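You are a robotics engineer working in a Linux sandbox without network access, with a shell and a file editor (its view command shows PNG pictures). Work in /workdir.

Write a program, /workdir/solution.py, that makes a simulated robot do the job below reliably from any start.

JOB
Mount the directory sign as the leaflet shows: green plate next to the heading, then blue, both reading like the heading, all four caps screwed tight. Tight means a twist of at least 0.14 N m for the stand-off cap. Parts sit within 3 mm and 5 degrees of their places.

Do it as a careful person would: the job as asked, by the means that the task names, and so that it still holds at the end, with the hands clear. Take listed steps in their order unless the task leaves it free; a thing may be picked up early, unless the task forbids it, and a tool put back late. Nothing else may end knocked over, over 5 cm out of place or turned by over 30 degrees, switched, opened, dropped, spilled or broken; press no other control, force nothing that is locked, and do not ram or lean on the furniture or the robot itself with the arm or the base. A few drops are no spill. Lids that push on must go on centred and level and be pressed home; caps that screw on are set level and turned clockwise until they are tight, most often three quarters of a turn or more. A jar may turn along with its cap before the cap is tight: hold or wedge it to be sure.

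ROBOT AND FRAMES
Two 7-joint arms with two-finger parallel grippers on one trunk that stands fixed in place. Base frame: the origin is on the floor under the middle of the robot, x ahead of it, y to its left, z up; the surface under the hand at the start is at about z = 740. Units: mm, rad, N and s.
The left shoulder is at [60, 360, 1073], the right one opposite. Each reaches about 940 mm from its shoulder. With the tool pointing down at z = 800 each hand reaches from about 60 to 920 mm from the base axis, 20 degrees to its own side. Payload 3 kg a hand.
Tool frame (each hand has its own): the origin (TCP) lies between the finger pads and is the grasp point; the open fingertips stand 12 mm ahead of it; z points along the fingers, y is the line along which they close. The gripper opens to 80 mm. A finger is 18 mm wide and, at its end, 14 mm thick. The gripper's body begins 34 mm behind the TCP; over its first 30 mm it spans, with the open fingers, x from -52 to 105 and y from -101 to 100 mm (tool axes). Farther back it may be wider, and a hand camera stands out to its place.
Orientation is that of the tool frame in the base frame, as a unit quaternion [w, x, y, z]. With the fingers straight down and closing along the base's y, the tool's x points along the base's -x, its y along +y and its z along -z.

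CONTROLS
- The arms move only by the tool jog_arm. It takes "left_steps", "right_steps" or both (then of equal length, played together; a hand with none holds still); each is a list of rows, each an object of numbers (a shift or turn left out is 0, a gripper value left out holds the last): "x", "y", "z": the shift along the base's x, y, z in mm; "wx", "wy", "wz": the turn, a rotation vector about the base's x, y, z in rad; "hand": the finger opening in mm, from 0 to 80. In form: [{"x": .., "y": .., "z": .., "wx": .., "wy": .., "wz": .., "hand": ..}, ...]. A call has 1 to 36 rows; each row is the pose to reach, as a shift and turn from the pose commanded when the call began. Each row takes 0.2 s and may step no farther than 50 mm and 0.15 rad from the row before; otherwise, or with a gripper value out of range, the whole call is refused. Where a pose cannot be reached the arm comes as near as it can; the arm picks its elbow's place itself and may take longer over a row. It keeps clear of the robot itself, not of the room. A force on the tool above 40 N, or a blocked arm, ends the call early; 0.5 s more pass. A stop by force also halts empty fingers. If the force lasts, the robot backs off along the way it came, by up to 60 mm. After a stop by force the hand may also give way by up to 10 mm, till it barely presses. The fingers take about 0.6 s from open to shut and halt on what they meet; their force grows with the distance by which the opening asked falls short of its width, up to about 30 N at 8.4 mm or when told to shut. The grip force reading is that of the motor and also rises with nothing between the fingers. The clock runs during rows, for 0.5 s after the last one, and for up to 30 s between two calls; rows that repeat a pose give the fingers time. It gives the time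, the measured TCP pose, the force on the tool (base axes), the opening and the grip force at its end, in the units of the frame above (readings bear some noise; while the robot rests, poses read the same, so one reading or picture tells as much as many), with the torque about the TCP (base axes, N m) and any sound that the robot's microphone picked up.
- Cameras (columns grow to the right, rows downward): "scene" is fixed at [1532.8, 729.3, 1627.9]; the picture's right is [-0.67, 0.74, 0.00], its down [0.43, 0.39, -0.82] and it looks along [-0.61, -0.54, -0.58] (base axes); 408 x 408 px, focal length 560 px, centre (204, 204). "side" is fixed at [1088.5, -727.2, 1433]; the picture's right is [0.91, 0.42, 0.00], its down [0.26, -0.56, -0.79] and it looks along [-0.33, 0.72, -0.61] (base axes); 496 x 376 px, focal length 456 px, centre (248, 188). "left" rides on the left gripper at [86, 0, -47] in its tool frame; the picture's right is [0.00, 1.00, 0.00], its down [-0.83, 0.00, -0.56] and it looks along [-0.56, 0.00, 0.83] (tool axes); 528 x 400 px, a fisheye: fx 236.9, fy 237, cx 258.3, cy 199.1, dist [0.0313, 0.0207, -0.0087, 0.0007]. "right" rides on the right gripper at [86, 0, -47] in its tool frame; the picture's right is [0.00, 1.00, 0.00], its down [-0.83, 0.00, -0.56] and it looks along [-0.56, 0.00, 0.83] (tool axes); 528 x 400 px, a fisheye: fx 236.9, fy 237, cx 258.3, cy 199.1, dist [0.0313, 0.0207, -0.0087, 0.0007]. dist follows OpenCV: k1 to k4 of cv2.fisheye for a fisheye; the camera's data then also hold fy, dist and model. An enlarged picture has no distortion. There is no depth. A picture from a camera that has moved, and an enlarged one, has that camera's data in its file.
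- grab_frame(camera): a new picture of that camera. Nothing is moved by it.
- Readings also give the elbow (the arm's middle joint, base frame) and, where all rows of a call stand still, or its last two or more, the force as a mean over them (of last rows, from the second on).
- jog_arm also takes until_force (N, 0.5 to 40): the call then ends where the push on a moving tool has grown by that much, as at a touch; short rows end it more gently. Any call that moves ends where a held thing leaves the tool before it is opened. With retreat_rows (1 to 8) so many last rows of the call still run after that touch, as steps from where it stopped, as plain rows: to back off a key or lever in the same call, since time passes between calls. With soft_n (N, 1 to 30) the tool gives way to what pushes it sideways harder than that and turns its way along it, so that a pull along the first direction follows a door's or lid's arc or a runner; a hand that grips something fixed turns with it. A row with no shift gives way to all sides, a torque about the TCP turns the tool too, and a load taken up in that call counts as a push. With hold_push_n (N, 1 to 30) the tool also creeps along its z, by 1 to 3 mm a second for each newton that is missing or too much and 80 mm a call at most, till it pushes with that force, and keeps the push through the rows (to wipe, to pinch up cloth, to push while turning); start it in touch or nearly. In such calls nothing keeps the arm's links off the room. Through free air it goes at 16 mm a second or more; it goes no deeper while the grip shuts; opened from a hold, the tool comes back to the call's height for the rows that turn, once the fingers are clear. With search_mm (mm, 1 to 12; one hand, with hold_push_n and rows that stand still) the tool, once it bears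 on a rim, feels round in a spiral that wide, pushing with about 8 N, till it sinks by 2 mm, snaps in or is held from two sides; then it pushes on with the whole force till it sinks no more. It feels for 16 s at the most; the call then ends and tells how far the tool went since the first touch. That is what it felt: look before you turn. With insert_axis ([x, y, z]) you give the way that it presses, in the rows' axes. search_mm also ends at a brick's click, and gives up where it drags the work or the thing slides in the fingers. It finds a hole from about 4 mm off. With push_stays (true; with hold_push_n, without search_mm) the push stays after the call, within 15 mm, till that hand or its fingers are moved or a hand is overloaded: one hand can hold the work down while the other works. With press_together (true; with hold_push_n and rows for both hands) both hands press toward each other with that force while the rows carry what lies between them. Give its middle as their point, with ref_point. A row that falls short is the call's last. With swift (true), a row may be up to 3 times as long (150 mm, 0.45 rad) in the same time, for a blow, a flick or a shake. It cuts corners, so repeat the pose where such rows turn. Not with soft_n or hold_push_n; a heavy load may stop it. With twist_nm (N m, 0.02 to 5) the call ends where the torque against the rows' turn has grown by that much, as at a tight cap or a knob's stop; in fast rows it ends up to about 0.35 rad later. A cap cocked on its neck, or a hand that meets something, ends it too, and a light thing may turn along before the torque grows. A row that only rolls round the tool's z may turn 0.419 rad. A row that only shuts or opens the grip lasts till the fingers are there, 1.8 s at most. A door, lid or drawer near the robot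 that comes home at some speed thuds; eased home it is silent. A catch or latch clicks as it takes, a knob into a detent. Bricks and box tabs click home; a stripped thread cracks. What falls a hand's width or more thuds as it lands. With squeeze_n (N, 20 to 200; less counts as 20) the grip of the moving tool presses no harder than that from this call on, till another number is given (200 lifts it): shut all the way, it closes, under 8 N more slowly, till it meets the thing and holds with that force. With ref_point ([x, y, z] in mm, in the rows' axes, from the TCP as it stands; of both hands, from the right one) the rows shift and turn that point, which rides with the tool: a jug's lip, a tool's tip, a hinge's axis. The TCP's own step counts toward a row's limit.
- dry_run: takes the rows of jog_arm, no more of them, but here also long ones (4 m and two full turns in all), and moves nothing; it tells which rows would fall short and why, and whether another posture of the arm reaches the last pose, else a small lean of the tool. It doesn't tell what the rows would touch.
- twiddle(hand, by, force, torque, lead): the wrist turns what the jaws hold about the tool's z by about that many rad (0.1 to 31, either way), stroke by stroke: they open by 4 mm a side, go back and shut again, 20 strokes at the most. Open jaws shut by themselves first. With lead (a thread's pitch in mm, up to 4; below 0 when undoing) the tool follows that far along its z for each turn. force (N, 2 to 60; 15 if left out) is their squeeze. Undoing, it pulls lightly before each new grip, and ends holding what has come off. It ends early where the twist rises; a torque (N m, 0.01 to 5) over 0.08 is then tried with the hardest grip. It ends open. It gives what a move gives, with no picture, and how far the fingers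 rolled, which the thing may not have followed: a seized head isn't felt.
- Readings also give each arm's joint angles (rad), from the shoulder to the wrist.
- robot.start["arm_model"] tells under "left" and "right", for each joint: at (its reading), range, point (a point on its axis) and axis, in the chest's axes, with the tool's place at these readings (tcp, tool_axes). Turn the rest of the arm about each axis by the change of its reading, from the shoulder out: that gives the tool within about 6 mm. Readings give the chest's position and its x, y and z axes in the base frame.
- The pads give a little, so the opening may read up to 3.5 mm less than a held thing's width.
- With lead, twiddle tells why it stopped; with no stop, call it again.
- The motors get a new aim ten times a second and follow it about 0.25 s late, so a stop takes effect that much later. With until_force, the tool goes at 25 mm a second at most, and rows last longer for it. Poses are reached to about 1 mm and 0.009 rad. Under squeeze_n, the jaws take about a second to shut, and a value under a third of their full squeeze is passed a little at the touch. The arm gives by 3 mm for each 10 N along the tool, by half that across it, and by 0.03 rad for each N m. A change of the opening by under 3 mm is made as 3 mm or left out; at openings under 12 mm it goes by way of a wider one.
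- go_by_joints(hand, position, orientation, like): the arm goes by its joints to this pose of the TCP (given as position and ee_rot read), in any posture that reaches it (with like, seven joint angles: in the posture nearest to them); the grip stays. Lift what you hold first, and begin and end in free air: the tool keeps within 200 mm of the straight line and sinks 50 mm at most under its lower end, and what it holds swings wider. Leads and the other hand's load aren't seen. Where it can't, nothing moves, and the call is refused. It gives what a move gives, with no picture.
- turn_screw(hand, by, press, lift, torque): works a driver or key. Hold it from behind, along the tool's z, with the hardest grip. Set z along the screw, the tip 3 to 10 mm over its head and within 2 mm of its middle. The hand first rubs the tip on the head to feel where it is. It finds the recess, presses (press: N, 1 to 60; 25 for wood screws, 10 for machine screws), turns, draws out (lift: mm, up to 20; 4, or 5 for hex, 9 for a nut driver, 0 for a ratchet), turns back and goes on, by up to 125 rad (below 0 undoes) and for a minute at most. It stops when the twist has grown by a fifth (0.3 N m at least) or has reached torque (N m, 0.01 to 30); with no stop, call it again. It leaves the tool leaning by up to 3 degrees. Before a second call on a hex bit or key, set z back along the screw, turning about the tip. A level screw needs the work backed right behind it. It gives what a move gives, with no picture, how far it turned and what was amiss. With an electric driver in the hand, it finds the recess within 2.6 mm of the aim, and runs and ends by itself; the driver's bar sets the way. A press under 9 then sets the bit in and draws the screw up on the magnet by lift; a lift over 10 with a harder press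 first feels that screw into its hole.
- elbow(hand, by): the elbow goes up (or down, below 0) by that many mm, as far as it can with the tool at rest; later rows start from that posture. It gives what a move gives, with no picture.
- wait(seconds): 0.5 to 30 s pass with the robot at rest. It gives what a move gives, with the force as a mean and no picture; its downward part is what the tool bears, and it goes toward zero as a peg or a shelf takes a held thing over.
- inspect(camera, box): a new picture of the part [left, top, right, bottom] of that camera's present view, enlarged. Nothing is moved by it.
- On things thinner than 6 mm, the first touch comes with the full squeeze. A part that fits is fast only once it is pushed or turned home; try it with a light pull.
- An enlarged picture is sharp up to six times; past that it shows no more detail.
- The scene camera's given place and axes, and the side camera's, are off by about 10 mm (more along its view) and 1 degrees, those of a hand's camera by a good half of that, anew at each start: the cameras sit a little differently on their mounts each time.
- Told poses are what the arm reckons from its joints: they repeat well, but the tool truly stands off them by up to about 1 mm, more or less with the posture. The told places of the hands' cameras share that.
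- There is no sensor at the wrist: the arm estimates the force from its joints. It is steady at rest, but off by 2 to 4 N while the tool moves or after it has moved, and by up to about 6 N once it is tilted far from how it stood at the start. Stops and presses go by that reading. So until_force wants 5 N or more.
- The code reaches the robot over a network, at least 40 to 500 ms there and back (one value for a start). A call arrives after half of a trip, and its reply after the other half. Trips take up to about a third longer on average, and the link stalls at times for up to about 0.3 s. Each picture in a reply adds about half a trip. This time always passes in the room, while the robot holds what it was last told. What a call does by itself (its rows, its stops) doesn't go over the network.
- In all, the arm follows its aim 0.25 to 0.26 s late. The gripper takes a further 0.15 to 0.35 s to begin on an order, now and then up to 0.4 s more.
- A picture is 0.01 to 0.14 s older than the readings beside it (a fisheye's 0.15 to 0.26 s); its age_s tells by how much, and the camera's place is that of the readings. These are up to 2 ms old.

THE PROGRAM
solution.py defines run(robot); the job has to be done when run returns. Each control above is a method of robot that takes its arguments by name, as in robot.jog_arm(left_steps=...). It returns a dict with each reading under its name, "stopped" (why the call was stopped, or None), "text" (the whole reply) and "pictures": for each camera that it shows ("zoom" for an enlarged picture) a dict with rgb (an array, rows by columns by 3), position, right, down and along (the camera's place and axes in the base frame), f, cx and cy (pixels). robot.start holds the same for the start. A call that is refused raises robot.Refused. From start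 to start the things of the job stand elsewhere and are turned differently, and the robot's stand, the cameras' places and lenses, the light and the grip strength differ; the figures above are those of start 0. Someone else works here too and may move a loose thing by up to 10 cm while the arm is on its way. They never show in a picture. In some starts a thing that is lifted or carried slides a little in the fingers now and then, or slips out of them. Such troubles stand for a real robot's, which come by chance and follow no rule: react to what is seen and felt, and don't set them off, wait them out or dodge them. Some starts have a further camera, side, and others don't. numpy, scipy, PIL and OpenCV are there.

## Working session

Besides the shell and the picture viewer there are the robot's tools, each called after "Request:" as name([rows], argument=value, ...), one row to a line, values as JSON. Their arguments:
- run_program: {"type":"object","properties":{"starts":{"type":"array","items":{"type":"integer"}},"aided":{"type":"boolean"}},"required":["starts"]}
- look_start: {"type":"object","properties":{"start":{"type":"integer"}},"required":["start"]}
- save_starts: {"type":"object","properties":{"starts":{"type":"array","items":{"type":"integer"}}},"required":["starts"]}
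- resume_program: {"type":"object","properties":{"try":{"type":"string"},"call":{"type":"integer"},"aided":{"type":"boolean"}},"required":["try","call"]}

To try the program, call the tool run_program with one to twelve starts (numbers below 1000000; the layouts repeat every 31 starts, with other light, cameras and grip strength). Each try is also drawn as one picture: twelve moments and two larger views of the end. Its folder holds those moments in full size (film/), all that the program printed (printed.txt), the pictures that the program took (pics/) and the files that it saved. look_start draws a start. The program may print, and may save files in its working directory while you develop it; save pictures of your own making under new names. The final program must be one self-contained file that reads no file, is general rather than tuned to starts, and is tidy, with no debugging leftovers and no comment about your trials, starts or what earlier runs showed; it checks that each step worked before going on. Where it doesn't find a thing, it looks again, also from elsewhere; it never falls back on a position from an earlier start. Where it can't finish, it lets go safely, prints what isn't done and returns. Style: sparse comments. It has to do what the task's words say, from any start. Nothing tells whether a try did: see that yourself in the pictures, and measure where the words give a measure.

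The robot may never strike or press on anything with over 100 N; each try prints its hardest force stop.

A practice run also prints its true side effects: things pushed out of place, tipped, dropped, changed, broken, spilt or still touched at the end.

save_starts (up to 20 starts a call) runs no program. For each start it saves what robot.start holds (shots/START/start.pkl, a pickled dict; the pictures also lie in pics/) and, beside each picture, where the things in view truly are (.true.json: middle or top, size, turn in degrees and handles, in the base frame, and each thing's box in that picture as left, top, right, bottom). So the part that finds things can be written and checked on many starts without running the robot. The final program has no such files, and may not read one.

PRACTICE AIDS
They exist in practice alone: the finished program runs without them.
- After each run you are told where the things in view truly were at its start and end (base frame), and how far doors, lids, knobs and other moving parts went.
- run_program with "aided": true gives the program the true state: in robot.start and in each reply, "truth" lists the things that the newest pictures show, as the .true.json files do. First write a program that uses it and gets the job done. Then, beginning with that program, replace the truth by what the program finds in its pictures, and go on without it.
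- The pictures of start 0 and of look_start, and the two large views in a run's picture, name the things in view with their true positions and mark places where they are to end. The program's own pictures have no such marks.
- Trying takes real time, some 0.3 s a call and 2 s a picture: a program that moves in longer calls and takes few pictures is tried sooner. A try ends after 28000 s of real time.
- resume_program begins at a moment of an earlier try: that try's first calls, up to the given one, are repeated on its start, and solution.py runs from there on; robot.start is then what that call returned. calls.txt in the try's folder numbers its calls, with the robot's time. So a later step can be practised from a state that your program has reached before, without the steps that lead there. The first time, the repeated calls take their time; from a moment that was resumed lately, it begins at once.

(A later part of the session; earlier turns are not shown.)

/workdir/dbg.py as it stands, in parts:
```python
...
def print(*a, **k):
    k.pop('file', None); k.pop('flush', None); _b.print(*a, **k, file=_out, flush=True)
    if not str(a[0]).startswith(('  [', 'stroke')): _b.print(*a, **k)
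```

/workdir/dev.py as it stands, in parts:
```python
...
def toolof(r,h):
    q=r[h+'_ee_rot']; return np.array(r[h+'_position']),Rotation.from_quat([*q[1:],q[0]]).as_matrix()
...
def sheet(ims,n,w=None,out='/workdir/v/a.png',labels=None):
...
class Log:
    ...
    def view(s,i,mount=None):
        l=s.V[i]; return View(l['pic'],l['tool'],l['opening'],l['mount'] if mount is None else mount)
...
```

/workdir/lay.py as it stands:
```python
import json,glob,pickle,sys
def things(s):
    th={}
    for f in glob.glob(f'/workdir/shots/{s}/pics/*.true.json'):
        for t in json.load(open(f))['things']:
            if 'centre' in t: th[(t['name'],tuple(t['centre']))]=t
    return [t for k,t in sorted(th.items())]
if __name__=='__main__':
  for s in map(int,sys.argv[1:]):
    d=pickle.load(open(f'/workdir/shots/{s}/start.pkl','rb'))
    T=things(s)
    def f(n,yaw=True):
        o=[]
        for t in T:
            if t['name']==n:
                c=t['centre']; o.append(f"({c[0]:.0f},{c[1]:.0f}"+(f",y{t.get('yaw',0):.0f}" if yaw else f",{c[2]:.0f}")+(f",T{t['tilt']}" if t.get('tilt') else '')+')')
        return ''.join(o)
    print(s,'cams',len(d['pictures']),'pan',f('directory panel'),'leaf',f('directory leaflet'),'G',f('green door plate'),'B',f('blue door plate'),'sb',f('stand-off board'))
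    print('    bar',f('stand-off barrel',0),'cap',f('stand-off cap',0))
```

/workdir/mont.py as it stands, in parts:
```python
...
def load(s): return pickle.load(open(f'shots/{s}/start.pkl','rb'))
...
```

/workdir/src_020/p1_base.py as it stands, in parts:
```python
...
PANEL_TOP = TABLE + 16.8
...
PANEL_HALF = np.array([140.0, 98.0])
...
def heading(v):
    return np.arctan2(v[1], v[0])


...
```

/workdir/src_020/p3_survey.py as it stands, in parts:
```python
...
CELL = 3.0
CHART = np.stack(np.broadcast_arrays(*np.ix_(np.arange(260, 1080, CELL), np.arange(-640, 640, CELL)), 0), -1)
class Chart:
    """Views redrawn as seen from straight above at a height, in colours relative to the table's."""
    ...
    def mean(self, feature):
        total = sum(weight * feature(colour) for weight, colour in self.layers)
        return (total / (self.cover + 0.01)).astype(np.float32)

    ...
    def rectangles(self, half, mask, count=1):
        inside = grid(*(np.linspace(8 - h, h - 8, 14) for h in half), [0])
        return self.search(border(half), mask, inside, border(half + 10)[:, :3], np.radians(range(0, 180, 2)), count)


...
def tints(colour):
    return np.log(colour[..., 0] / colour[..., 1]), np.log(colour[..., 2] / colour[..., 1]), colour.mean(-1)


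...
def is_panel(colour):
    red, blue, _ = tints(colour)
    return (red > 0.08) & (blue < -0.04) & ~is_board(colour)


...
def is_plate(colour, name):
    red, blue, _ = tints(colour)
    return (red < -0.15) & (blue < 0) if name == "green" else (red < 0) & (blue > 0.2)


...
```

Request:
run_program(starts=[75,80,81,82,85,88,89,92], aided=true)

```text
start 75: the program ran to its end; ended at 909 s after 551 calls; force stops 1, the hardest at 40 N; side effects: none; picture: runs/022_start75/film.png
truly, at the start (base frame, mm): directory panel middle [778.0, -110.0, 764.0], turned 93.0 degrees; stand-off barrel middle [646.0, 84.0, 756.0], turned 162.0 degrees; stand-off barrel middle [758.0, 244.0, 756.0], turned -162.0 degrees; stand-off barrel middle [648.0, 271.0, 756.0], turned -93.0 degrees; stand-off barrel middle [758.0, 77.0, 756.0], turned -153.0 degrees; green door plate middle [754.0, -370.0, 760.0], turned -179.0 degrees; blue door plate middle [756.0, -466.0, 760.0], turned -179.0 degrees; stand-off cap middle [901.0, 91.0, 753.0], turned 14.0 degrees; stand-off cap middle [855.0, 161.0, 753.0], turned -152.0 degrees; stand-off cap middle [800.0, 116.0, 753.0], turned 91.0 degrees; stand-off cap middle [780.0, 202.0, 753.0], turned -120.0 degrees; directory leaflet middle [482.0, -113.0, 873.0], turned 88.0 degrees; stand-off board middle [754.0, 185.0, 743.0], turned 91.0 degrees; plate board middle [755.0, -418.0, 749.0], turned 91.0 degrees
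truly, at the end (base frame, mm): directory panel middle [730.0, -118.0, 764.0], turned 110.0 degrees; stand-off barrel middle [750.0, -225.0, 767.0], turned 161.0 degrees; stand-off barrel middle [748.0, 4.0, 767.0], turned -161.0 degrees; stand-off barrel middle [821.0, -200.0, 767.0], turned -77.0 degrees; stand-off barrel middle [676.0, -22.0, 767.0], turned -135.0 degrees; green door plate middle [713.0, -123.0, 779.0], turned 110.0 degrees; blue door plate middle [785.0, -97.0, 779.0], turned 110.0 degrees; stand-off cap middle [749.0, -225.0, 789.0], turned -101.0 degrees; stand-off cap middle [676.0, -22.0, 789.0], turned -163.0 degrees; stand-off cap middle [821.0, -200.0, 789.0], turned 84.0 degrees; stand-off cap middle [748.0, 4.0, 789.0], turned -130.0 degrees; directory leaflet middle [477.0, -116.0, 873.0], turned 88.0 degrees
Trouble in finding the things: the panel's studs are not to be seen clearly.
Trouble in finding the things: the left arm was stopped on its way.
The sign is mounted.

start 80: the program ran to its end; ended at 1167 s after 690 calls; force stops 0; side effects: order shirt on the floor; order shirt was pushed out of place; picture: runs/022_start80/film.png
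truly, at the start (base frame, mm): directory panel middle [652.0, 70.0, 764.0], turned 105.0 degrees; stand-off barrel middle [787.0, -137.0, 756.0], turned 16.0 degrees; stand-off barrel middle [642.0, -273.0, 756.0], turned 88.0 degrees; stand-off barrel middle [766.0, -200.0, 756.0], turned 5.0 degrees; stand-off barrel middle [752.0, -276.0, 756.0], turned 151.0 degrees; green door plate middle [650.0, 327.0, 760.0], turned 0.0 degrees; blue door plate middle [650.0, 423.0, 760.0], turned 0.0 degrees; stand-off cap middle [558.0, -192.0, 753.0], turned -90.0 degrees; stand-off cap middle [515.0, -231.0, 753.0], turned -112.0 degrees; stand-off cap middle [622.0, -128.0, 753.0], turned 11.0 degrees; stand-off cap middle [605.0, -235.0, 753.0], turned -90.0 degrees; plate board middle [650.0, 375.0, 749.0], turned -90.0 degrees; stand-off board middle [650.0, -235.0, 743.0], turned -90.0 degrees; directory leaflet middle [922.0, 89.0, 873.0], turned -90.0 degrees
truly, at the end (base frame, mm): directory panel middle [548.0, 376.0, 768.0], turned 101.0 degrees; stand-off barrel middle [551.0, 266.0, 768.0], turned 13.0 degrees; stand-off barrel middle [586.0, 492.0, 773.0], turned 80.0 degrees; stand-off barrel middle [510.0, 479.0, 773.0], turned 1.0 degrees; stand-off barrel middle [625.0, 281.0, 768.0], turned 145.0 degrees; green door plate middle [531.0, 373.0, 783.0], turned 100.0 degrees; blue door plate middle [605.0, 387.0, 783.0], turned 100.0 degrees; stand-off cap middle [551.0, 266.0, 790.0], turned -107.0 degrees; stand-off cap middle [585.0, 492.0, 795.0], turned -126.0 degrees; stand-off cap middle [625.0, 280.0, 790.0], turned -1.0 degrees; stand-off cap middle [547.0, 268.0, 803.0], turned -68.0 degrees; plate board middle [607.0, 596.0, 749.0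], turned -98.0 degrees
Trouble in screwing on a cap: what was held has slipped out.
Trouble in screwing on a cap: the stud is not where it was.
Trouble in screwing on a cap: no cap is found that can be taken.
Trouble in screwing on a cap: no cap is found that can be taken.
Trouble in screwing on a cap: the left arm met something on its way down.
Trouble in screwing on a cap: no cap is found that can be taken.
Trouble in screwing on a cap: the left arm met something on its way down.
Trouble in screwing on a cap: the left arm met something on its way down.
Trouble in screwing on a cap: the left arm met something on its way down.
Gave up screwing on a cap.
Not done: 1 caps not tight.

start 81: the program ran to its end; ended at 809 s after 501 calls; force stops 0; side effects: none; picture: runs/022_start81/film.png
truly, at the start (base frame, mm): directory panel middle [596.0, 106.0, 764.0], turned -174.0 degrees; stand-off barrel middle [701.0, -248.0, 756.0], turned 93.0 degrees; stand-off barrel middle [722.0, -367.0, 756.0], turned 57.0 degrees; stand-off barrel middle [540.0, -99.0, 750.0], turned -138.0 degrees; stand-off barrel middle [743.0, -207.0, 756.0], turned 176.0 degrees; green door plate middle [650.0, 327.0, 760.0], turned 0.0 degrees; blue door plate middle [650.0, 423.0, 760.0], turned 0.0 degrees; stand-off cap middle [509.0, -174.0, 753.0], turned 58.0 degrees; stand-off cap middle [340.0, -130.0, 747.0], turned -133.0 degrees; stand-off cap middle [596.0, -209.0, 753.0], turned -89.0 degrees; stand-off cap middle [611.0, -264.0, 753.0], turned -136.0 degrees; stand-off board middle [642.0, -278.0, 743.0], turned -89.0 degrees; plate board middle [650.0, 375.0, 749.0], turned -90.0 degrees
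truly, at the end (base frame, mm): directory panel middle [593.0, 106.0, 764.0], turned -174.0 degrees; stand-off barrel middle [693.0, 176.0, 767.0], turned 90.0 degrees; stand-off barrel middle [702.0, 100.0, 767.0], turned 62.0 degrees; stand-off barrel middle [479.0, 151.0, 767.0], turned -143.0 degrees; stand-off barrel middle [487.0, 76.0, 767.0], turned -179.0 degrees; green door plate middle [595.0, 87.0, 779.0], turned -173.0 degrees; blue door plate middle [586.0, 163.0, 779.0], turned -173.0 degrees; stand-off cap middle [702.0, 100.0, 789.0], turned 104.0 degrees; stand-off cap middle [479.0, 151.0, 789.0], turned -143.0 degrees; stand-off cap middle [693.0, 176.0, 789.0], turned -105.0 degrees; stand-off cap middle [487.0, 76.0, 789.0], turned -117.0 degrees; printed yellow t-shirt middle [621.0, 613.0, 772.0], its own corners (two of the hem, then the upper outer ends) [[625.0, 534.0, 741.0], [617.0, 606.0, 741.0], [719.0, 662.0, 741.0], [544.0, 558.0, 741.0]], the middle of its top edge [643.0, 697.0, 745.0], 20% lying open; plate board middle [650.0, 375.0, 749.0], turned -90.0 degrees; stand-off board middle [642.0, -279.0, 743.0], turned -89.0 degrees
The sign is mounted.

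start 82: the program ran to its end; ended at 987 s after 571 calls; force stops 0; side effects: none; picture: runs/022_start82/film.png
truly, at the start (base frame, mm): directory panel middle [679.0, 21.0, 764.0], turned 85.0 degrees; stand-off barrel middle [551.0, 383.0, 756.0], turned -83.0 degrees; stand-off barrel middle [538.0, 323.0, 756.0], turned -91.0 degrees; stand-off barrel middle [646.0, 200.0, 753.0], turned -31.0 degrees; stand-off barrel middle [503.0, 285.0, 756.0], turned 80.0 degrees; green door plate middle [666.0, -227.0, 760.0], turned -179.0 degrees; blue door plate middle [668.0, -323.0, 760.0], turned -179.0 degrees; stand-off cap middle [753.0, 231.0, 753.0], turned 8.0 degrees; stand-off cap middle [913.0, 236.0, 747.0], turned -138.0 degrees; stand-off cap middle [711.0, 293.0, 753.0], turned 138.0 degrees; stand-off cap middle [665.0, 353.0, 753.0], turned -80.0 degrees; directory leaflet middle [390.0, 30.0, 873.0], turned 90.0 degrees; stand-off board middle [650.0, 335.0, 743.0], turned 90.0 degrees; plate board middle [667.0, -275.0, 749.0], turned 91.0 degrees
truly, at the end (base frame, mm): directory panel middle [677.0, 20.0, 764.0], turned 85.0 degrees; stand-off barrel middle [669.0, 130.0, 767.0], turned -76.0 degrees; stand-off barrel middle [650.0, -86.0, 767.0], turned -103.0 degrees; stand-off barrel middle [744.0, 123.0, 767.0], turned -29.0 degrees; stand-off barrel middle [726.0, -92.0, 767.0], turned 104.0 degrees; green door plate middle [659.0, 22.0, 779.0], turned 85.0 degrees; blue door plate middle [735.0, 16.0, 779.0], turned 85.0 degrees; stand-off cap middle [744.0, 123.0, 789.0], turned -8.0 degrees; stand-off cap middle [922.0, 182.0, 747.0], turned -143.0 degrees; stand-off cap middle [726.0, -92.0,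 789.0], turned 138.0 degrees; stand-off cap middle [650.0, -86.0, 789.0], turned -88.0 degrees; printed yellow t-shirt middle [679.0, -513.0, 772.0], its own corners (two of the hem, then the upper outer ends) [[674.0, -434.0, 741.0], [683.0, -506.0, 741.0], [581.0, -563.0, 741.0], [756.0, -459.0, 741.0]], the middle of its top edge [657.0, -597.0, 745.0], 20% lying open; stand-off board middle [650.0, 335.0, 743.0], turned 90.0 degrees
Trouble in mounting a barrel: what was held has slipped out.
Trouble in screwing on a cap: the cap is not where it was.
Trouble in screwing on a cap: no cap is found that can be taken.
Trouble in screwing on a cap: no cap is found that can be taken.
Trouble in screwing on a cap: no cap is found that can be taken.
Trouble in screwing on a cap: no cap is found that can be taken.
Trouble in screwing on a cap: no cap is found that can be taken.
Trouble in screwing on a cap: no cap is found that can be taken.
Trouble in screwing on a cap: no cap is found that can be taken.
Trouble in screwing on a cap: no cap is found that can be taken.
Gave up screwing on a cap.
Not done: 1 caps not tight.

start 85: the program ran to its end; ended at 870 s after 519 calls; force stops 0; side effects: none; picture: runs/022_start85/film.png
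truly, at the start (base frame, mm): directory panel middle [680.0, -29.0, 764.0], turned 0.0 degrees; stand-off barrel middle [671.0, 357.0, 756.0], turned -79.0 degrees; stand-off barrel middle [550.0, 162.0, 756.0], turned -180.0 degrees; stand-off barrel middle [578.0, 371.0, 756.0], turned 75.0 degrees; stand-off barrel middle [517.0, 183.0, 756.0], turned -98.0 degrees; green door plate middle [663.0, -268.0, 760.0], turned 177.0 degrees; blue door plate middle [658.0, -364.0, 760.0], turned 177.0 degrees; stand-off cap middle [799.0, 235.0, 753.0], turned 69.0 degrees; stand-off cap middle [774.0, 282.0, 753.0], turned -145.0 degrees; stand-off cap middle [698.0, 227.0, 753.0], turned 106.0 degrees; stand-off cap middle [695.0, 285.0, 753.0], turned 90.0 degrees; directory leaflet middle [379.0, -14.0, 873.0], turned 90.0 degrees; plate board middle [660.0, -316.0, 749.0], turned 87.0 degrees; stand-off board middle [650.0, 285.0, 743.0], turned 90.0 degrees
truly, at the end (base frame, mm): directory panel middle [678.0, -64.0, 764.0], turned -12.0 degrees; stand-off barrel middle [575.0, -24.0, 767.0], turned -93.0 degrees; stand-off barrel middle [560.0, -98.0, 767.0], turned 162.0 degrees; stand-off barrel middle [787.0, -68.0, 767.0], turned 68.0 degrees; stand-off barrel middle [771.0, -143.0, 767.0], turned -113.0 degrees; green door plate middle [682.0, -46.0, 779.0], turned -12.0 degrees; blue door plate middle [666.0, -121.0, 779.0], turned -12.0 degrees; stand-off cap middle [576.0, -25.0, 789.0], turned 66.0 degrees; stand-off cap middle [560.0, -99.0, 789.0], turned -152.0 degrees; stand-off cap middle [787.0, -69.0, 789.0], turned 107.0 degrees; stand-off cap middle [772.0, -143.0, 789.0], turned 86.0 degrees; printed yellow t-shirt middle [679.0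, -563.0, 772.0], its own corners (two of the hem, then the upper outer ends) [[675.0, -484.0, 741.0], [683.0, -556.0, 741.0], [581.0, -612.0, 741.0], [756.0, -508.0, 741.0]], the middle of its top edge [657.0, -647.0, 745.0], 20% lying open; plate board middle [660.0, -316.0, 749.0], turned 87.0 degrees; stand-off board middle [650.0, 285.0, 743.0], turned 90.0 degrees
Trouble in mounting a barrel: the barrel is not where it was.
The sign is mounted.

start 88: the program ran to its end; ended at 890 s after 514 calls; force stops 0; side effects: none; picture: runs/022_start88/film.png
truly, at the start (base frame, mm): directory panel middle [736.0, -106.0, 764.0], turned 159.0 degrees; stand-off barrel middle [627.0, 158.0, 756.0], turned 35.0 degrees; stand-off barrel middle [673.0, 238.0, 756.0], turned 40.0 degrees; stand-off barrel middle [502.0, 141.0, 756.0], turned -52.0 degrees; stand-off barrel middle [626.0, 223.0, 756.0], turned -23.0 degrees; green door plate middle [650.0, -377.0, 760.0], turned 180.0 degrees; blue door plate middle [650.0, -473.0, 760.0], turned 180.0 degrees; stand-off cap middle [785.0, 115.0, 753.0], turned 147.0 degrees; stand-off cap middle [858.0, 99.0, 747.0], turned -134.0 degrees; stand-off cap middle [695.0, 115.0, 753.0], turned 90.0 degrees; stand-off cap middle [678.0, 177.0, 753.0], turned -46.0 degrees; directory leaflet middle [385.0, -135.0, 873.0], turned 88.0 degrees; stand-off board middle [650.0, 185.0, 743.0], turned 90.0 degrees; plate board middle [650.0, -425.0, 749.0], turned 90.0 degrees
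truly, at the end (base frame, mm): directory panel middle [678.0, -160.0, 764.0], turned 179.0 degrees; stand-off barrel middle [569.0, -176.0, 767.0], turned 36.0 degrees; stand-off barrel middle [788.0, -104.0, 767.0], turned 42.0 degrees; stand-off barrel middle [785.0, -180.0, 767.0], turned -49.0 degrees; stand-off barrel middle [572.0, -99.0, 767.0], turned -10.0 degrees; green door plate middle [677.0, -178.0, 779.0], turned 179.0 degrees; blue door plate middle [679.0, -102.0, 779.0], turned 179.0 degrees; stand-off cap middle [571.0, -99.0, 789.0], turned 138.0 degrees; stand-off cap middle [570.0, -175.0, 789.0], turned -146.0 degrees; stand-off cap middle [787.0, -104.0, 789.0], turned 92.0 degrees; stand-off cap middle [786.0, -180.0, 789.0], turned -49.0 degrees; directory leaflet middle [385.0, -135.0, 873.0], turned 88.0 degrees; plate board middle [650.0, -425.0, 749.0], turned 90.0 degrees
Trouble in screwing on a cap: the cap is not where it was.
The sign is mounted.

start 89: the program ran to its end; ended at 1086 s after 575 calls; force stops 0; side effects: none; picture: runs/022_start89/film.png
truly, at the start (base frame, mm): directory panel middle [732.0, -26.0, 764.0], turned 0.0 degrees; stand-off barrel middle [684.0, 290.0, 756.0], turned -44.0 degrees; stand-off barrel middle [504.0, 278.0, 756.0], turned 118.0 degrees; stand-off barrel middle [526.0, 163.0, 756.0], turned 135.0 degrees; stand-off barrel middle [621.0, 182.0, 756.0], turned 63.0 degrees; green door plate middle [655.0, -324.0, 760.0], turned -179.0 degrees; blue door plate middle [657.0, -420.0, 760.0], turned -179.0 degrees; stand-off cap middle [889.0, 139.0, 747.0], turned 103.0 degrees; stand-off cap middle [856.0, 216.0, 747.0], turned -167.0 degrees; stand-off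 cap middle [776.0, 103.0, 751.0], turned -46.0 degrees; stand-off cap middle [685.0, 219.0, 753.0], turned 55.0 degrees; stand-off board middle [650.0, 235.0, 743.0], turned 90.0 degrees; directory leaflet middle [390.0, -70.0, 873.0], turned 90.0 degrees; plate board middle [656.0, -372.0, 749.0], turned 91.0 degrees
truly, at the end (base frame, mm): directory panel middle [671.0, -86.0, 764.0], turned 10.0 degrees; stand-off barrel middle [561.0, -87.0, 767.0], turned -43.0 degrees; stand-off barrel middle [774.0, -49.0, 767.0], turned 113.0 degrees; stand-off barrel middle [788.0, -124.0, 767.0], turned 135.0 degrees; stand-off barrel middle [574.0, -163.0, 767.0], turned 77.0 degrees; green door plate middle [667.0, -68.0, 779.0], turned 10.0 degrees; blue door plate middle [681.0, -144.0, 779.0], turned 10.0 degrees; stand-off cap middle [561.0, -88.0, 789.0], turned 107.0 degrees; stand-off cap middle [575.0, -163.0, 789.0], turned 178.0 degrees; stand-off cap middle [787.0, -124.0, 789.0], turned -56.0 degrees; stand-off cap middle [774.0, -49.0, 789.0], turned 54.0 degrees; plate board middle [656.0, -372.0, 749.0], turned 91.0 degrees; printed yellow t-shirt middle [679.0, -613.0, 772.0], its own corners (two of the hem, then the upper outer ends) [[674.0, -534.0, 741.0], [683.0, -606.0, 741.0], [581.0, -663.0, 741.0], [756.0, -559.0, 741.0]], the middle of its top edge [657.0, -697.0, 745.0], 20% lying open
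The sign is mounted.

start 92: the program ran to its end; ended at 719 s after 453 calls; force stops 0; side effects: none; picture: runs/022_start92/film.png
truly, at the start (base frame, mm): directory panel middle [568.0, 84.0, 764.0], turned 85.0 degrees; stand-off barrel middle [654.0, -296.0, 756.0], turned -2.0 degrees; stand-off barrel middle [772.0, -116.0, 756.0], turned -10.0 degrees; stand-off barrel middle [735.0, -228.0, 756.0], turned -134.0 degrees; stand-off barrel middle [825.0, -298.0, 749.0], turned 97.0 degrees; green door plate middle [650.0, 327.0, 760.0], turned 0.0 degrees; blue door plate middle [650.0, 423.0, 760.0], turned 0.0 degrees; stand-off cap middle [470.0, -111.0, 747.0], turned 158.0 degrees; stand-off cap middle [371.0, -123.0, 747.0], turned -161.0 degrees; stand-off cap middle [589.0, -194.0, 753.0], turned 28.0 degrees; stand-off cap middle [605.0, -235.0, 753.0], turned -90.0 degrees; plate board middle [650.0, 375.0, 749.0], turned -90.0 degrees; stand-off board middle [650.0, -235.0, 743.0], turned -90.0 degrees; directory leaflet middle [917.0, 56.0, 873.0], turned -91.0 degrees
truly, at the end (base frame, mm): directory panel middle [564.0, 88.0, 764.0], turned 84.0 degrees; stand-off barrel middle [634.0, 190.0, 767.0], turned -5.0 degrees; stand-off barrel middle [557.0, 197.0, 767.0], turned -5.0 degrees; stand-off barrel middle [536.0, -18.0, 767.0], turned -137.0 degrees; stand-off barrel middle [610.0, -25.0, 767.0], turned -132.0 degrees; green door plate middle [546.0, 90.0, 779.0], turned 84.0 degrees; blue door plate middle [623.0, 83.0, 779.0], turned 84.0 degrees; stand-off cap middle [611.0, -25.0, 789.0], turned 160.0 degrees; stand-off cap middle [633.0, 190.0, 789.0], turned -176.0 degrees; stand-off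 cap middle [535.0, -17.0, 789.0], turned 21.0 degrees; stand-off cap middle [557.0, 198.0, 789.0], turned -65.0 degrees; printed yellow t-shirt middle [621.0, 613.0, 772.0], its own corners (two of the hem, then the upper outer ends) [[625.0, 534.0, 741.0], [617.0, 606.0, 741.0], [719.0, 662.0, 741.0], [544.0, 558.0, 741.0]], the middle of its top edge [643.0, 697.0, 745.0], 20% lying open; plate board middle [650.0, 375.0, 749.0], turned -90.0 degrees
The sign is mounted.
```

```bash
cd /workdir
awk '/slipped out/{f=1} f' runs/022_start80/trace.txt | grep -v "stroke\|find_leaflet\|find_blobs" | cut -c1-175 | head -75
```

```text
Trouble in screwing on a cap: what was held has slipped out.
  [368 t564] #48 find_panel [64, 65, 66, 67, 68, 69] [651.39  73.01 756.8 ] yaw 104.36 tilt 0.0 err [ 1.39  1.01 -7.2 ] tilt 0 yaw 105.0 (2.5s)
  [368 t564] #50 find_boards [64, 65, 66, 67, 68, 69] [array([ 650., -235.]), array([649., 378.])] (2.5s)
  [370 t576] sees_on_stud cap 1 False panel [651.39  73.01 756.8 ]
  [372 t582] #52 find_part [71] None (0.4s)
  [374 t586] #53 find_part [72] None (0.5s)
  [376 t588] #54 find_part [73] None (0.4s)
  [379 t598] #55 find_part [74] None (0.4s)
  [381 t602] #56 find_part [75] None (0.4s)
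  [383 t605] #57 find_part [76] None (0.4s)
  [384 t605] #58 find_part [77] None (0.4s)
  [386 t609] #59 find_part [78] None (0.4s)
  [388 t613] #60 find_part [79] None (0.4s)
  [390 t616] #61 find_part [80] cap [713.78 -33.82 792.77] tilt 23.2 m 0.44 err [-19.22 -15.82   3.77] tilt 0 yaw 3.0 (0.4s)
  [392 t618] #62 find_part [81] cap [726.17 -23.14 791.23] tilt 166.4 m 0.42 err [-6.83 -5.14  2.23] tilt 0 yaw 3.0 (0.3s)
  [395 t630] #63 find_part [82] cap [733.   -15.67 788.8 ] tilt 0.0 m 0.88 err [-0.    2.33 -0.2 ] tilt 0 yaw 3.0 (0.4s)
  [397 t634] #64 find_part [83] cap [732.93 -16.15 788.8 ] tilt 0.0 m 0.89 err [-0.07  1.85 -0.2 ] tilt 0 yaw 3.0 (0.3s)
  [399 t637] lower short 0.6 left [733.3 -15.8 796.8] yaw -0.79 F [0.  0.8 0.8] op 32.5 g 0.1
  [400 t638] grip left [733.1 -16.2 796.9] yaw -0.79 F [-0.9 -0.2  0.8] op 21.3 g 24.1
  [404 t644] #65 find_held [84] cap [609.1  171.61 814.52] tilt 5.0 m 0.83 err [ 0.1   1.61 -0.48] tilt 6 yaw -12.0 (0.3s)
  [404 t644] #66 find_stud [84] MISS the stud is not where it was
Trouble in screwing on a cap: the stud is not where it was.
  [407 t648] #67 find_held [85] cap [620.71 279.37 790.81] tilt 1.1 m 0.82 err [-0.29  1.37 -0.19] tilt 1 yaw -2.0 (0.3s)
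  [408 t649] lower short 41.3 left [618.2 280.6 801.5] yaw -0.79 F [ 0.6 -0.5 -0.7] op 21.0 g 23.9
  [411 t652] #68 find_part [86] None (0.3s)
  [425 t670] #69 find_panel [87, 88, 89, 90, 91, 92] [545.37 381.89 756.8 ] yaw 101.10 tilt 0.0 err [ -2.63   5.89 -11.2 ] tilt 1 yaw 101.0 (2.6s)
  [425 t670] #71 find_boards [87, 88, 89, 90, 91, 92] [array([ 651., -235.]), array([ 652., -332.])] (2.7s)
  [428 t686] sees_on_stud cap 1 False panel [545.37 381.89 756.8 ]
  [431 t693] #73 find_part [94] None (0.5s)
  [434 t701] #74 find_part [95] None (0.4s)
  [436 t705] #75 find_part [96] None (0.4s)
  [437 t705] #76 find_part [97] None (0.4s)
  [439 t708] #77 find_part [98] cap [626.58 281.59 791.99] tilt 18.8 m 0.96 err [1.58 1.59 1.99] tilt 1 yaw -1.0 (0.3s)
  [441 t711] #78 find_part [99] None (0.5s)
  [442 t711] #79 find_part [100] None (0.4s)
  [445 t718] #80 find_part [101] barrel [ 673.15 -585.47  749.5 ] tilt 90.0 m 0.69 err [ 122.15 -851.47  -18.5 ] tilt 1 yaw 13.0 (0.4s)
  [447 t721] #81 find_part [102] None (0.4s)
  [450 t726] #82 find_part [103] None (0.4s)
  [452 t730] #83 find_part [104] None (0.4s)
  [455 t735] #84 find_part [105] None (0.4s)
  [459 t742] #85 find_part [106] None (0.4s)
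  [460 t742] #86 find_part [107] None (0.4s)
  [461 t742] #87 find_part [108] None (0.4s)
Trouble in screwing on a cap: no cap is found that can be taken.
  [476 t764] #88 find_panel [109, 110, 111, 112, 113, 114] [549.85 380.8  756.8 ] yaw 100.82 tilt 0.0 err [  1.85   4.8  -11.2 ] tilt 1 yaw 101.0 (1.7s)
  [476 t764] #90 find_boards [109, 110, 111, 112, 113, 114] [array([ 651., -235.]), array([561., 390.])] (2.5s)
  [479 t779] sees_on_stud cap 1 False panel [549.85 380.8  756.8 ]
  [480 t779] #92 find_part [116] None (0.4s)
  [481 t779] #93 find_part [117] None (0.4s)
  [482 t779] #94 find_part [118] None (0.4s)
  [484 t783] #95 find_part [119] None (0.3s)
  [485 t783] #96 find_part [120] None (0.3s)
  [487 t786] #97 find_part [121] None (0.4s)
  [488 t786] #98 find_part [122] None (0.4s)
  [490 t789] #99 find_part [123] None (0.4s)
  [492 t792] #100 find_part [124] cap [628.37 280.89 791.44] tilt 18.3 m 0.72 err [3.37 0.89 1.44] tilt 1 yaw -1.0 (0.4s)
  [494 t796] #101 find_part [125] None (0.4s)
  [496 t800] #102 find_part [126] None (0.4s)
  [498 t804] #103 find_part [127] None (0.4s)
  [500 t811] #104 find_part [128] None (0.4s)
  [502 t816] #105 find_part [129] None (0.4s)
Trouble in screwing on a cap: no cap is found that can be taken.
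  [518 t836] #106 find_panel [130, 131, 132, 133, 134, 135] [544.04 391.92 756.8 ] yaw 101.19 tilt 0.0 err [ -3.96  15.92 -11.2 ] tilt 1 yaw 101.0 (2.5s)
  [518 t836] #108 find_boards [130, 131, 132, 133, 134, 135] [array([ 650., -235.]), array([ 651., -332.])] (2.5s)
  [521 t851] sees_on_stud cap 1 False panel [544.04 391.92 756.8 ]
  [523 t855] #110 find_part [137] None (0.4s)
  [526 t863] #111 find_part [138] None (0.3s)
  [528 t867] #112 find_part [139] None (0.4s)
  [530 t872] #113 find_part [140] None (0.4s)
  [532 t876] #114 find_part [141] None (0.4s)
  [534 t878] #115 find_part [142] None (0.4s)
  [537 t884] #116 find_part [143] None (0.4s)
  [538 t884] #117 find_part [144] None (0.4s)
  [539 t884] #118 find_part [145] None (0.4s)
  [541 t889] #119 find_part [146] None (0.3s)
```

View /workdir/runs/022_start80/film.png

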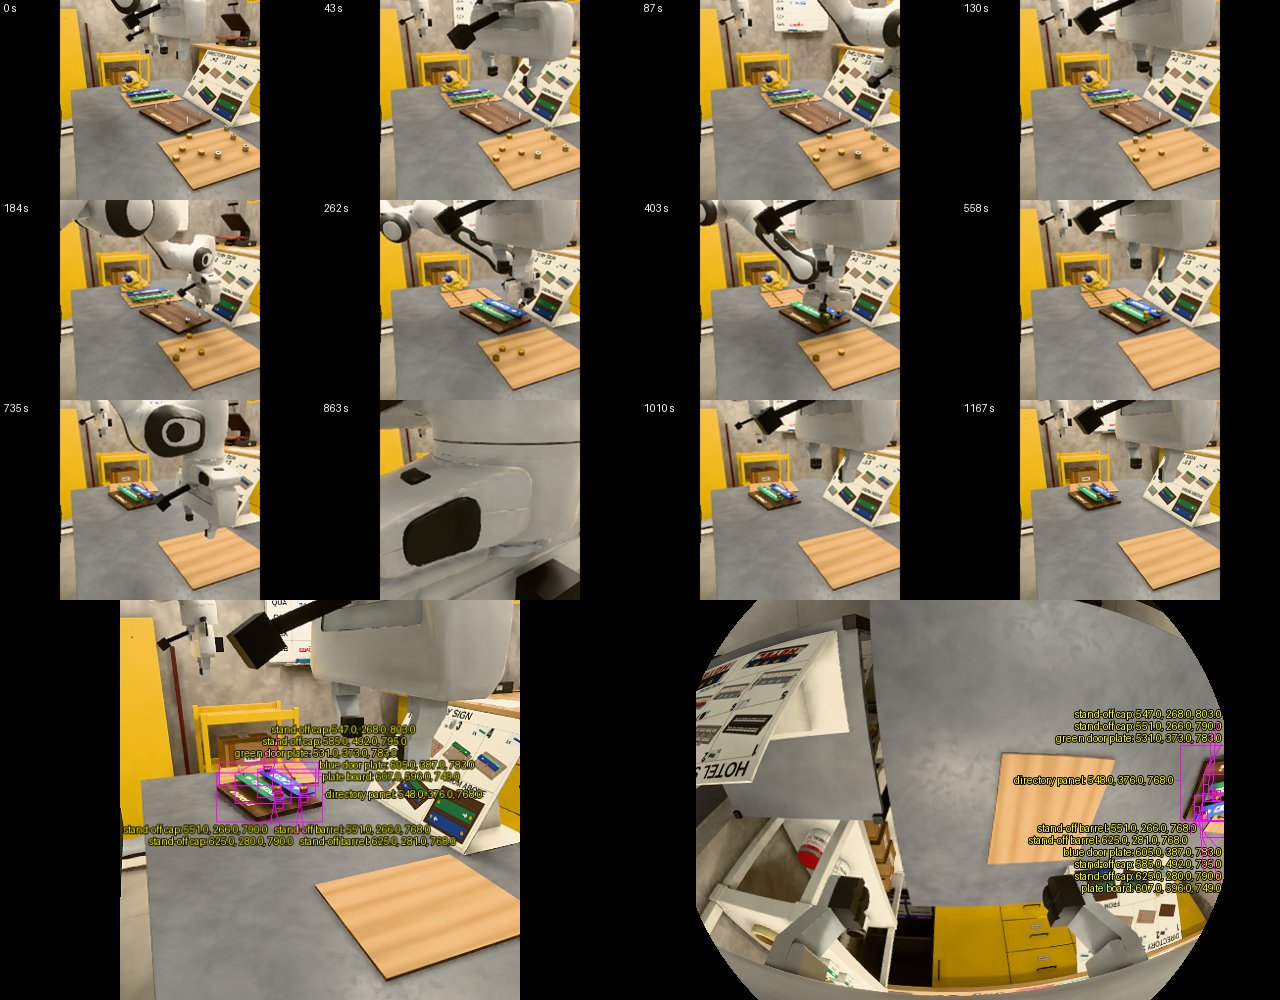

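```bash
cd /workdir && python3 - <<'E' 2>&1 | cut -c1-220
from dev import *
R=pickle.load(open('runs/022_start80/log.pkl','rb'))['raw']
for n in range(397,409):
    c,k,r=R[n]; h='left'
    if c=='jog_arm': print(n,len(k.get(h+'_steps',[])),r.get(h+'_position'),r.get(h+'_ft_force'),r.get(h+'_torque'),r.get(h+'_opening'))
E
grep -n -B3 "slipped out" runs/022_start80/trace.txt | cut -c1-170 | head; echo; head -14 runs/022_start75/trace.txt | cut -c1-220; python3 - <<'E' 2>&1 | cut -c1-220
from dev import *
R=pickle.load(open('runs/022_start75/log.pkl','rb'))['raw']
for n,(c,k,r) in enumerate(R[:70]):
    h='left' if 'left_steps' in k else 'right'
    if c=='jog_arm' and n>12: print(n,h,len(k[h+'_steps']),r[h+'_position'],'yaw %.2f'%heading(-toolof(r,h)[1][:,0]),r[h+'_elbow'],r[h+'_ft_force'],(r['stopped'] or '')[:60])
    if r.get('stopped'): break
E
```

```text
397 2 [732.5, -16.0, 822.1] [-0.5, 1.0, 1.2] [-0.31, 0.01, -0.22] 32.5
398 5 [733.3, -15.8, 796.8] [0.0, 0.8, 0.8] [-0.25, 0.07, 0.07] 32.5
399 1 [733.1, -16.2, 796.9] [-0.9, -0.2, 0.8] [-0.19, 0.0, 0.08] 21.3
400 2 [732.5, -14.2, 823.9] [-1.5, 3.6, -7.4] [-0.31, 0.27, -0.14] 21.3
401 6 [661.6, -37.9, 826.0] [1.1, -0.1, -5.2] [-0.32, 0.13, -0.34] 20.6
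402 13 [607.3, 172.6, 823.6] [1.5, -1.8, -5.4] [-0.42, -0.11, -0.12] 20.6
404 1 [606.9, 173.3, 827.4] [-0.7, 1.5, -6.9] [-0.53, -0.04, 0.03] 20.6
405 9 [618.2, 280.5, 801.3] [1.4, -1.0, 0.6] [-0.35, -0.04, -0.12] 21.0
407 9 [618.2, 280.6, 801.5] [0.6, -0.5, -0.7] [-0.22, 0.04, -0.08] 21.0
408 1 [618.4, 280.5, 802.2] [0.2, 0.7, 0.3] [-0.18, 0.01, -0.22] 31.8
136-  [350 t540] lower short 0.6 right [ 604.8 -235.1  761.9] yaw 0.00 F [-1.2 -0.2  3.3] op 32.9 g 0.1
137-  [351 t542] grip right [ 604.9 -235.2  761.9] yaw 0.00 F [-1.1 -0.4  3.6] op 21.3 g 24.0
138-  [353 t546] STOP stopped in row 14 (right hand): the held thing left the tool; the commanded pose is now the measured
139:Trouble in screwing on a cap: what was held has slipped out.

  [14 t20] #0 find_panel [0, 1, 2, 3, 4, 5] [ 758.58 -412.59  756.8 ] yaw -178.67 tilt 0.0 err [ -19.42 -302.59   -7.2 ] tilt 0 yaw 93.0 (2.3s)
  [14 t20] #1 find_leaflet [0, 1, 2, 3, 4, 5] [ 569.17 -122.17  741.  ] yaw -1.46 tilt 0.0  (3.4s)
  [24 t38] #2 fit_mount [3, 4, 5] MISS the panel's studs are not to be seen clearly
Trouble in finding the things: the panel's studs are not to be seen clearly.
  [41 t63] #3 find_panel [12, 13, 14, 15, 16, 17] [ 759.85 -413.35  756.8 ] yaw -178.64 tilt 0.0 err [ -18.15 -303.35   -7.2 ] tilt 0 yaw 93.0 (2.2s)
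  [41 t63] #4 find_leaflet [12, 13, 14, 15, 16, 17] [ 374.23 -103.8   741.  ] yaw -1.10 tilt 0.0  (3.1s)
  [42 t73] STOP stopped in row 17 (left hand): the force on the tool passed its limit at 40 N (the readings are from
  [42 t73] EXTRA {'stops so far': '1, the hardest at 40 N'}
Trouble in finding the things: the left arm was stopped on its way.
  [43 t73] EXTRA {'stops so far': '1, the hardest at 40 N'}
  [44 t74] EXTRA {'stops so far': '1, the hardest at 40 N'}
  [45 t78] EXTRA {'stops so far': '1, the hardest at 40 N'}
  [47 t80] EXTRA {'stops so far': '1, the hardest at 40 N'}
  [49 t81] EXTRA {'stops so far': '1, the hardest at 40 N'}
14 right 12 [649.6, -356.7, 829.7] yaw -0.86 [282.0, -349.0, 1313.0] [0.6, 1.0, 0.9] 
17 right 19 [649.5, -357.5, 830.2] yaw 0.79 [280.8, -393.0, 1310.9] [-0.3, 1.5, 0.6] 
20 right 17 [649.8, -357.3, 830.1] yaw 2.44 [280.0, -440.9, 1300.0] [-0.8, 0.5, -0.8] 
24 right 1 [649.4, -357.1, 830.1] yaw 2.44 [281.0, -416.9, 1307.0] [0.0, 0.8, 0.2] 
25 right 1 [649.1, -356.8, 835.4] yaw 2.44 [278.0, -416.8, 1309.1] [-0.6, 0.8, 0.1] 
26 right 26 [507.1, -225.8, 1075.1] yaw 0.67 [48.1, -298.0, 1393.2] [-0.8, 0.9, 1.0] 
27 right 8 [454.2, -176.2, 1075.1] yaw -0.00 [-7.0, -262.1, 1376.9] [-0.6, -1.0, -0.5] 
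30 right 6 [583.9, -176.6, 1075.0] yaw -0.00 [145.0, -333.9, 1387.0] [0.2, 0.0, 0.1] 
32 right 6 [713.7, -176.3, 1074.5] yaw -0.00 [266.0, -343.9, 1326.0] [0.3, -0.2, 1.1] 
34 right 15 [420.2, -449.5, 1090.6] yaw -0.00 [-28.8, -306.0, 1383.0] [0.4, 0.4, 0.0] 
35 left 9 [454.1, 223.8, 1074.7] yaw -0.00 [8.0, 349.8, 1395.1] [-2.2, 2.8, 0.9] 
37 left 6 [584.5, 223.9, 1075.4] yaw -0.00 [133.8, 340.0, 1390.0] [0.0, 0.9, -1.4] 
39 left 6 [714.3, 223.6, 1074.6] yaw -0.00 [250.0, 333.0, 1337.1] [0.5, 1.4, -0.7] 
41 left 19 [568.4, -180.2, 860.9] yaw -0.99 [294.0, 180.1, 1213.0] [-0.1, 2.1, 0.2] stopped in row 17 (left hand): the force on the tool passed 
```

```bash
cd /workdir && sed -n 20,60p dev.py | cut -c1-220; cat > t43.py <<'E'
from dev import *
L=Log('022_start75'); V=[L.view(i) for i in range(6)]
ch=Chart(V,PANEL_TOP-3)
col=np.dstack([ch.mean(lambda c:c[...,i]) for i in range(3)])
m=ch.mean(lambda c:is_panel(c)|is_plate(c,'green')|is_plate(c,'blue'))
print(ch.rectangles(PANEL_HALF,m,3))
f=lambda a:np.clip(a,0,255).astype('uint8')[::-1,::-1]
for p in (778,-110),(755,-520),(754,185),(950,0):
    i=np.rint((np.array(p)-CHART[0,0,:2])/CELL).astype(int); c=np.median(col[i[0]-8:i[0]+8,i[1]-3:i[1]+3].reshape(-1,3),0); print(p,c,np.round(tints(c),2))
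sheet([f(col*110),f(255*m),f(255*ch.mean(is_board)),L.V[4]['pic']['rgb']],2,w=700)
E
python3 t43.py 2>&1 | cut -c1-400
```

```text
        if w: b=cv2.resize(b,(w,int(w*H/W)),interpolation=3)
        if labels: cv2.putText(b,str(labels[k]),(3,14),0,.45,(255,0,255))
        o.append(b)
    while len(o)%n: o.append(o[0]*0)
    Image.fromarray(np.vstack([np.hstack(o[i:i+n]) for i in range(0,len(o),n)])).save(out)
import re,ast
def truth_of(s):
    T=things(s%31)+things(s%31+31) if s%31<9 else things(s%31)
    o={}
    for t in T: o[(t['name'],tuple(t['centre']))]=t
    return list(o.values())
def runlog(s): return pickle.load(open(sorted(glob.glob(f'/workdir/runs/011_start{s}/log.pkl'))[-1],'rb'))
class Log:
    def __init__(s,name):
        s.dir=sorted(glob.glob(f'/workdir/runs/{name}*'))[-1]; d=pickle.load(open(s.dir+'/log.pkl','rb')); s.V,s.C,s.R=d['views'],d['calls'],d.get('raw')
    def view(s,i,mount=None):
        l=s.V[i]; return View(l['pic'],l['tool'],l['opening'],l['mount'] if mount is None else mount)
    def un(s,o):
        if isinstance(o,tuple) and len(o) and isinstance(o[0],str):
            if o[0]=='view': return s.view(o[1],o[2])
            if o[0]=='part': return Part(BARREL if o[1]=='barrel' else CAP,o[2],o[3])
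            if o[0]=='kind': return BARREL if o[1]=='barrel' else CAP
        if isinstance(o,(list,tuple)): return type(o)(s.un(i) for i in o)
        return o
    def args(s,k): return s.un(s.C[k]['a'])
    def res(s,k): return s.un(s.C[k].get('r'))
    def find(s,f): return [k for k,c in enumerate(s.C) if c['f']==f]
[(np.float64(1.3644272089004517), np.float64(761.0), np.float64(-421.0), np.float64(0.03490658503988659)), (np.float64(1.3409125804901123), np.float64(782.0), np.float64(-112.0), np.float64(1.6057029118347832)), (np.float64(0.7395737171173096), np.float64(764.0), np.float64(-544.0), np.float64(0.0))]
(778, -110) [1.08 0.77 0.5 ] [ 0.35 -0.43  0.78]
(755, -520) [1.68 1.36 0.98] [ 0.21 -0.33  1.34]
(754, 185) [1.63 1.26 0.76] [ 0.26 -0.5   1.22]
(950, 0) [0.94 0.95 0.96] [-0.01  0.01  0.95]
```

View /workdir/v/a.png

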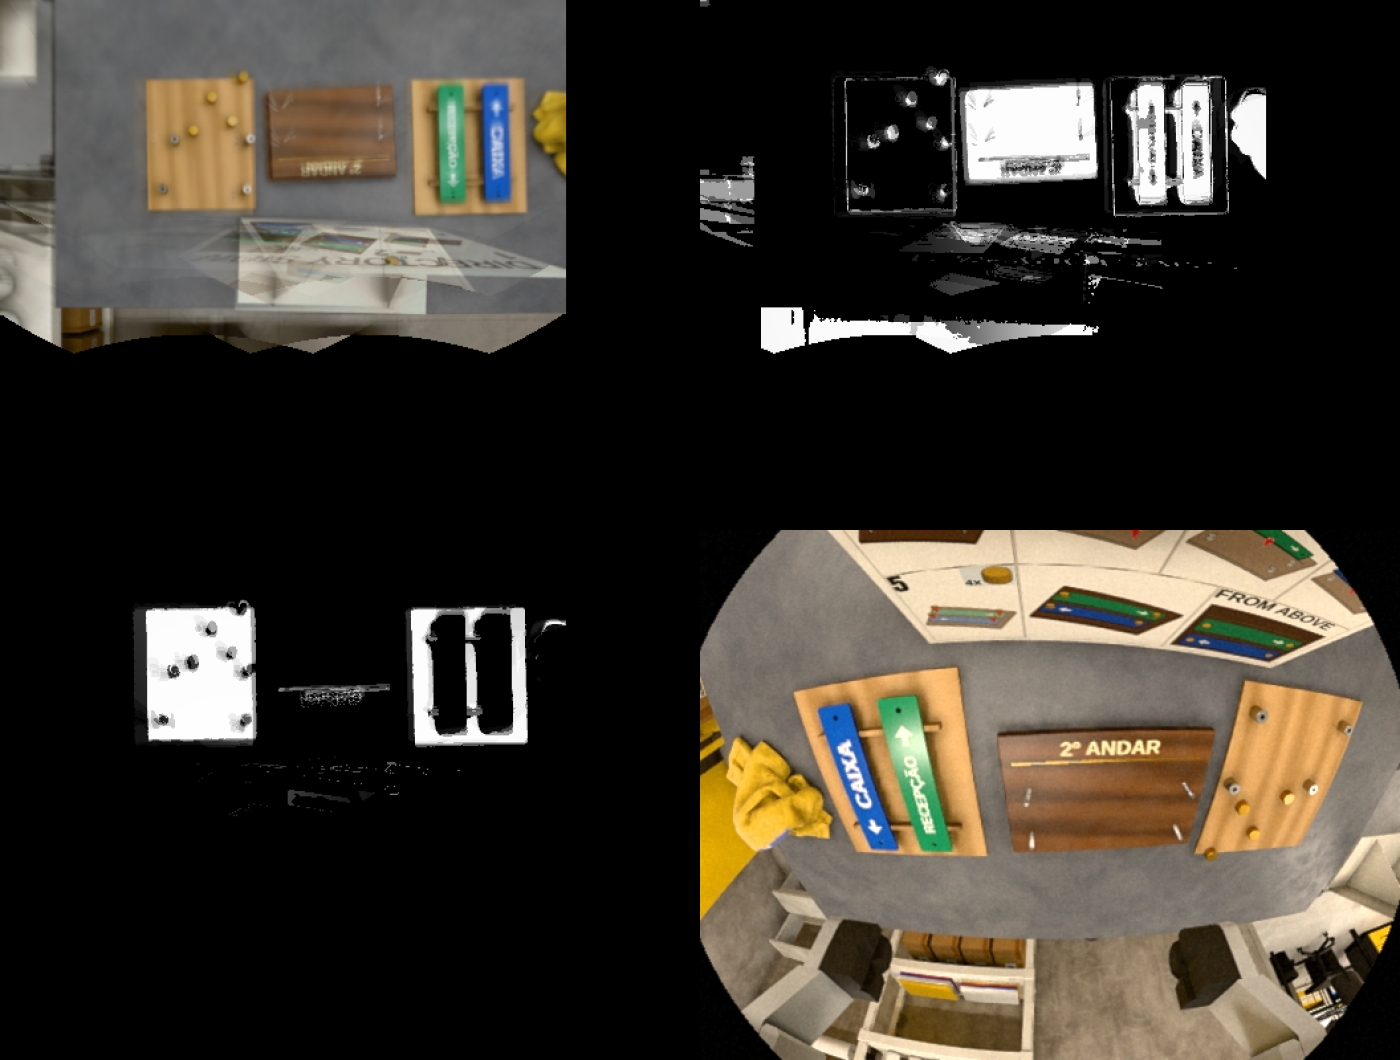

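```bash
cd /workdir && awk '/not where it was/{f=1} f' runs/022_start82/trace.txt | grep -v "stroke\|find_leaflet\|find_panel\|find_boards\|None" | cut -c1-175 | head -24; cat > t44.py <<'E'
from dev import *
import os
o=[]
for d in sorted(glob.glob('runs/019*')+glob.glob('runs/02*')):
    R=pickle.load(open(d+'/log.pkl','rb'))['raw']
    for n,(c,k,r) in enumerate(R[:-2]):
        if 'squeeze_n' in k:
            h='left' if 'left_steps' in k else 'right'; k2,r2=R[n+1][1:]
            if h+'_steps' in k2 and k2[h+'_steps'][-1]['z']>25 and 12<r2[h+'_opening']<30: o.append(r2[h+'_ft_force'][2]-r[h+'_ft_force'][2])
print(len(o),np.sort(o)[:14],np.median(o))
E
python3 t44.py
```

```text
Trouble in screwing on a cap: the cap is not where it was.
  [422 t696] sees_on_stud cap 1 False panel [675.18  21.39 756.8 ]
  [422 t696] #65 find_blobs [77, 78, 79, 80, 81, 82] [(917, 185), (491, 233), (776, 215), (521, 212), (584, 146), (770, 128), (782, 329), (503, 449), (464, 260), (668, 293), (
  [424 t699] #66 find_part [84] cap [921.47 183.09 747.  ] tilt 0.0 m 0.91 err [-0.53  1.09  0.  ] tilt 0 yaw -143.0 (0.5s)
Trouble in screwing on a cap: no cap is found that can be taken.
  [442 t736] sees_on_stud cap 1 False panel [675.69  20.63 756.8 ]
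  [442 t736] #70 find_blobs [85, 86, 87, 88, 89, 90] [(920, 185), (491, 233), (779, 224), (521, 212), (440, 260), (782, 332), (506, 449), (464, 257), (668, 293), (512, 416), (
  [444 t740] #71 find_part [92] cap [921.65 182.97 747.  ] tilt 0.0 m 0.91 err [-0.35  0.97  0.  ] tilt 0 yaw -143.0 (0.3s)
Trouble in screwing on a cap: no cap is found that can be taken.
  [463 t776] sees_on_stud cap 1 False panel [676.83  21.41 756.8 ]
  [463 t776] #75 find_blobs [93, 94, 95, 96, 97, 98] [(920, 185), (491, 233), (779, 224), (458, 260), (329, 245), (512, 215), (782, 332), (503, 449), (461, -193), (773, 128), 
  [465 t780] #76 find_part [100] cap [921.18 182.89 747.  ] tilt 0.0 m 0.90 err [-0.82  0.89  0.  ] tilt 0 yaw -143.0 (0.4s)
Trouble in screwing on a cap: no cap is found that can be taken.
  [483 t816] sees_on_stud cap 1 False panel [675.11  21.27 756.8 ]
  [483 t816] #80 find_blobs [101, 102, 103, 104, 105, 106] [(920, 185), (491, 230), (776, 218), (521, 212), (464, -193), (782, 329), (506, 449), (443, 272), (668, 293), (785, 
  [485 t819] #81 find_part [108] cap [920.97 183.25 747.  ] tilt 0.0 m 0.91 err [-1.03  1.25  0.  ] tilt 0 yaw -143.0 (0.3s)
Trouble in screwing on a cap: no cap is found that can be taken.
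  [503 t855] sees_on_stud cap 1 False panel [675.84  20.55 756.8 ]
  [503 t855] #85 find_blobs [109, 110, 111, 112, 113, 114] [(920, 185), (491, 233), (779, 224), (521, 215), (770, 128), (782, 332), (458, 257), (506, 449), (473, -196), (512, 
  [505 t859] #86 find_part [116] cap [921.38 183.11 747.  ] tilt 0.0 m 0.91 err [-0.62  1.11  0.  ] tilt 0 yaw -143.0 (0.5s)
Trouble in screwing on a cap: no cap is found that can be taken.
  [524 t896] sees_on_stud cap 1 False panel [675.68  21.23 756.8 ]
  [524 t896] #90 find_blobs [117, 118, 119, 120, 121, 122] [(917, 182), (491, 233), (776, 218), (770, 128), (521, 212), (443, 266), (503, 449), (461, 260), (779, 329), (458, -
  [526 t899] #91 find_part [124] cap [921.1  183.04 747.  ] tilt 0.0 m 0.89 err [-0.9   1.04  0.  ] tilt 0 yaw -143.0 (0.4s)
268 [-8.2 -4.8 -4.4 -4.4 -4.2 -3.8 -3.7 -3.7 -3.6 -3.6 -3.5 -3.5 -3.5 -3.4] -1.5
```

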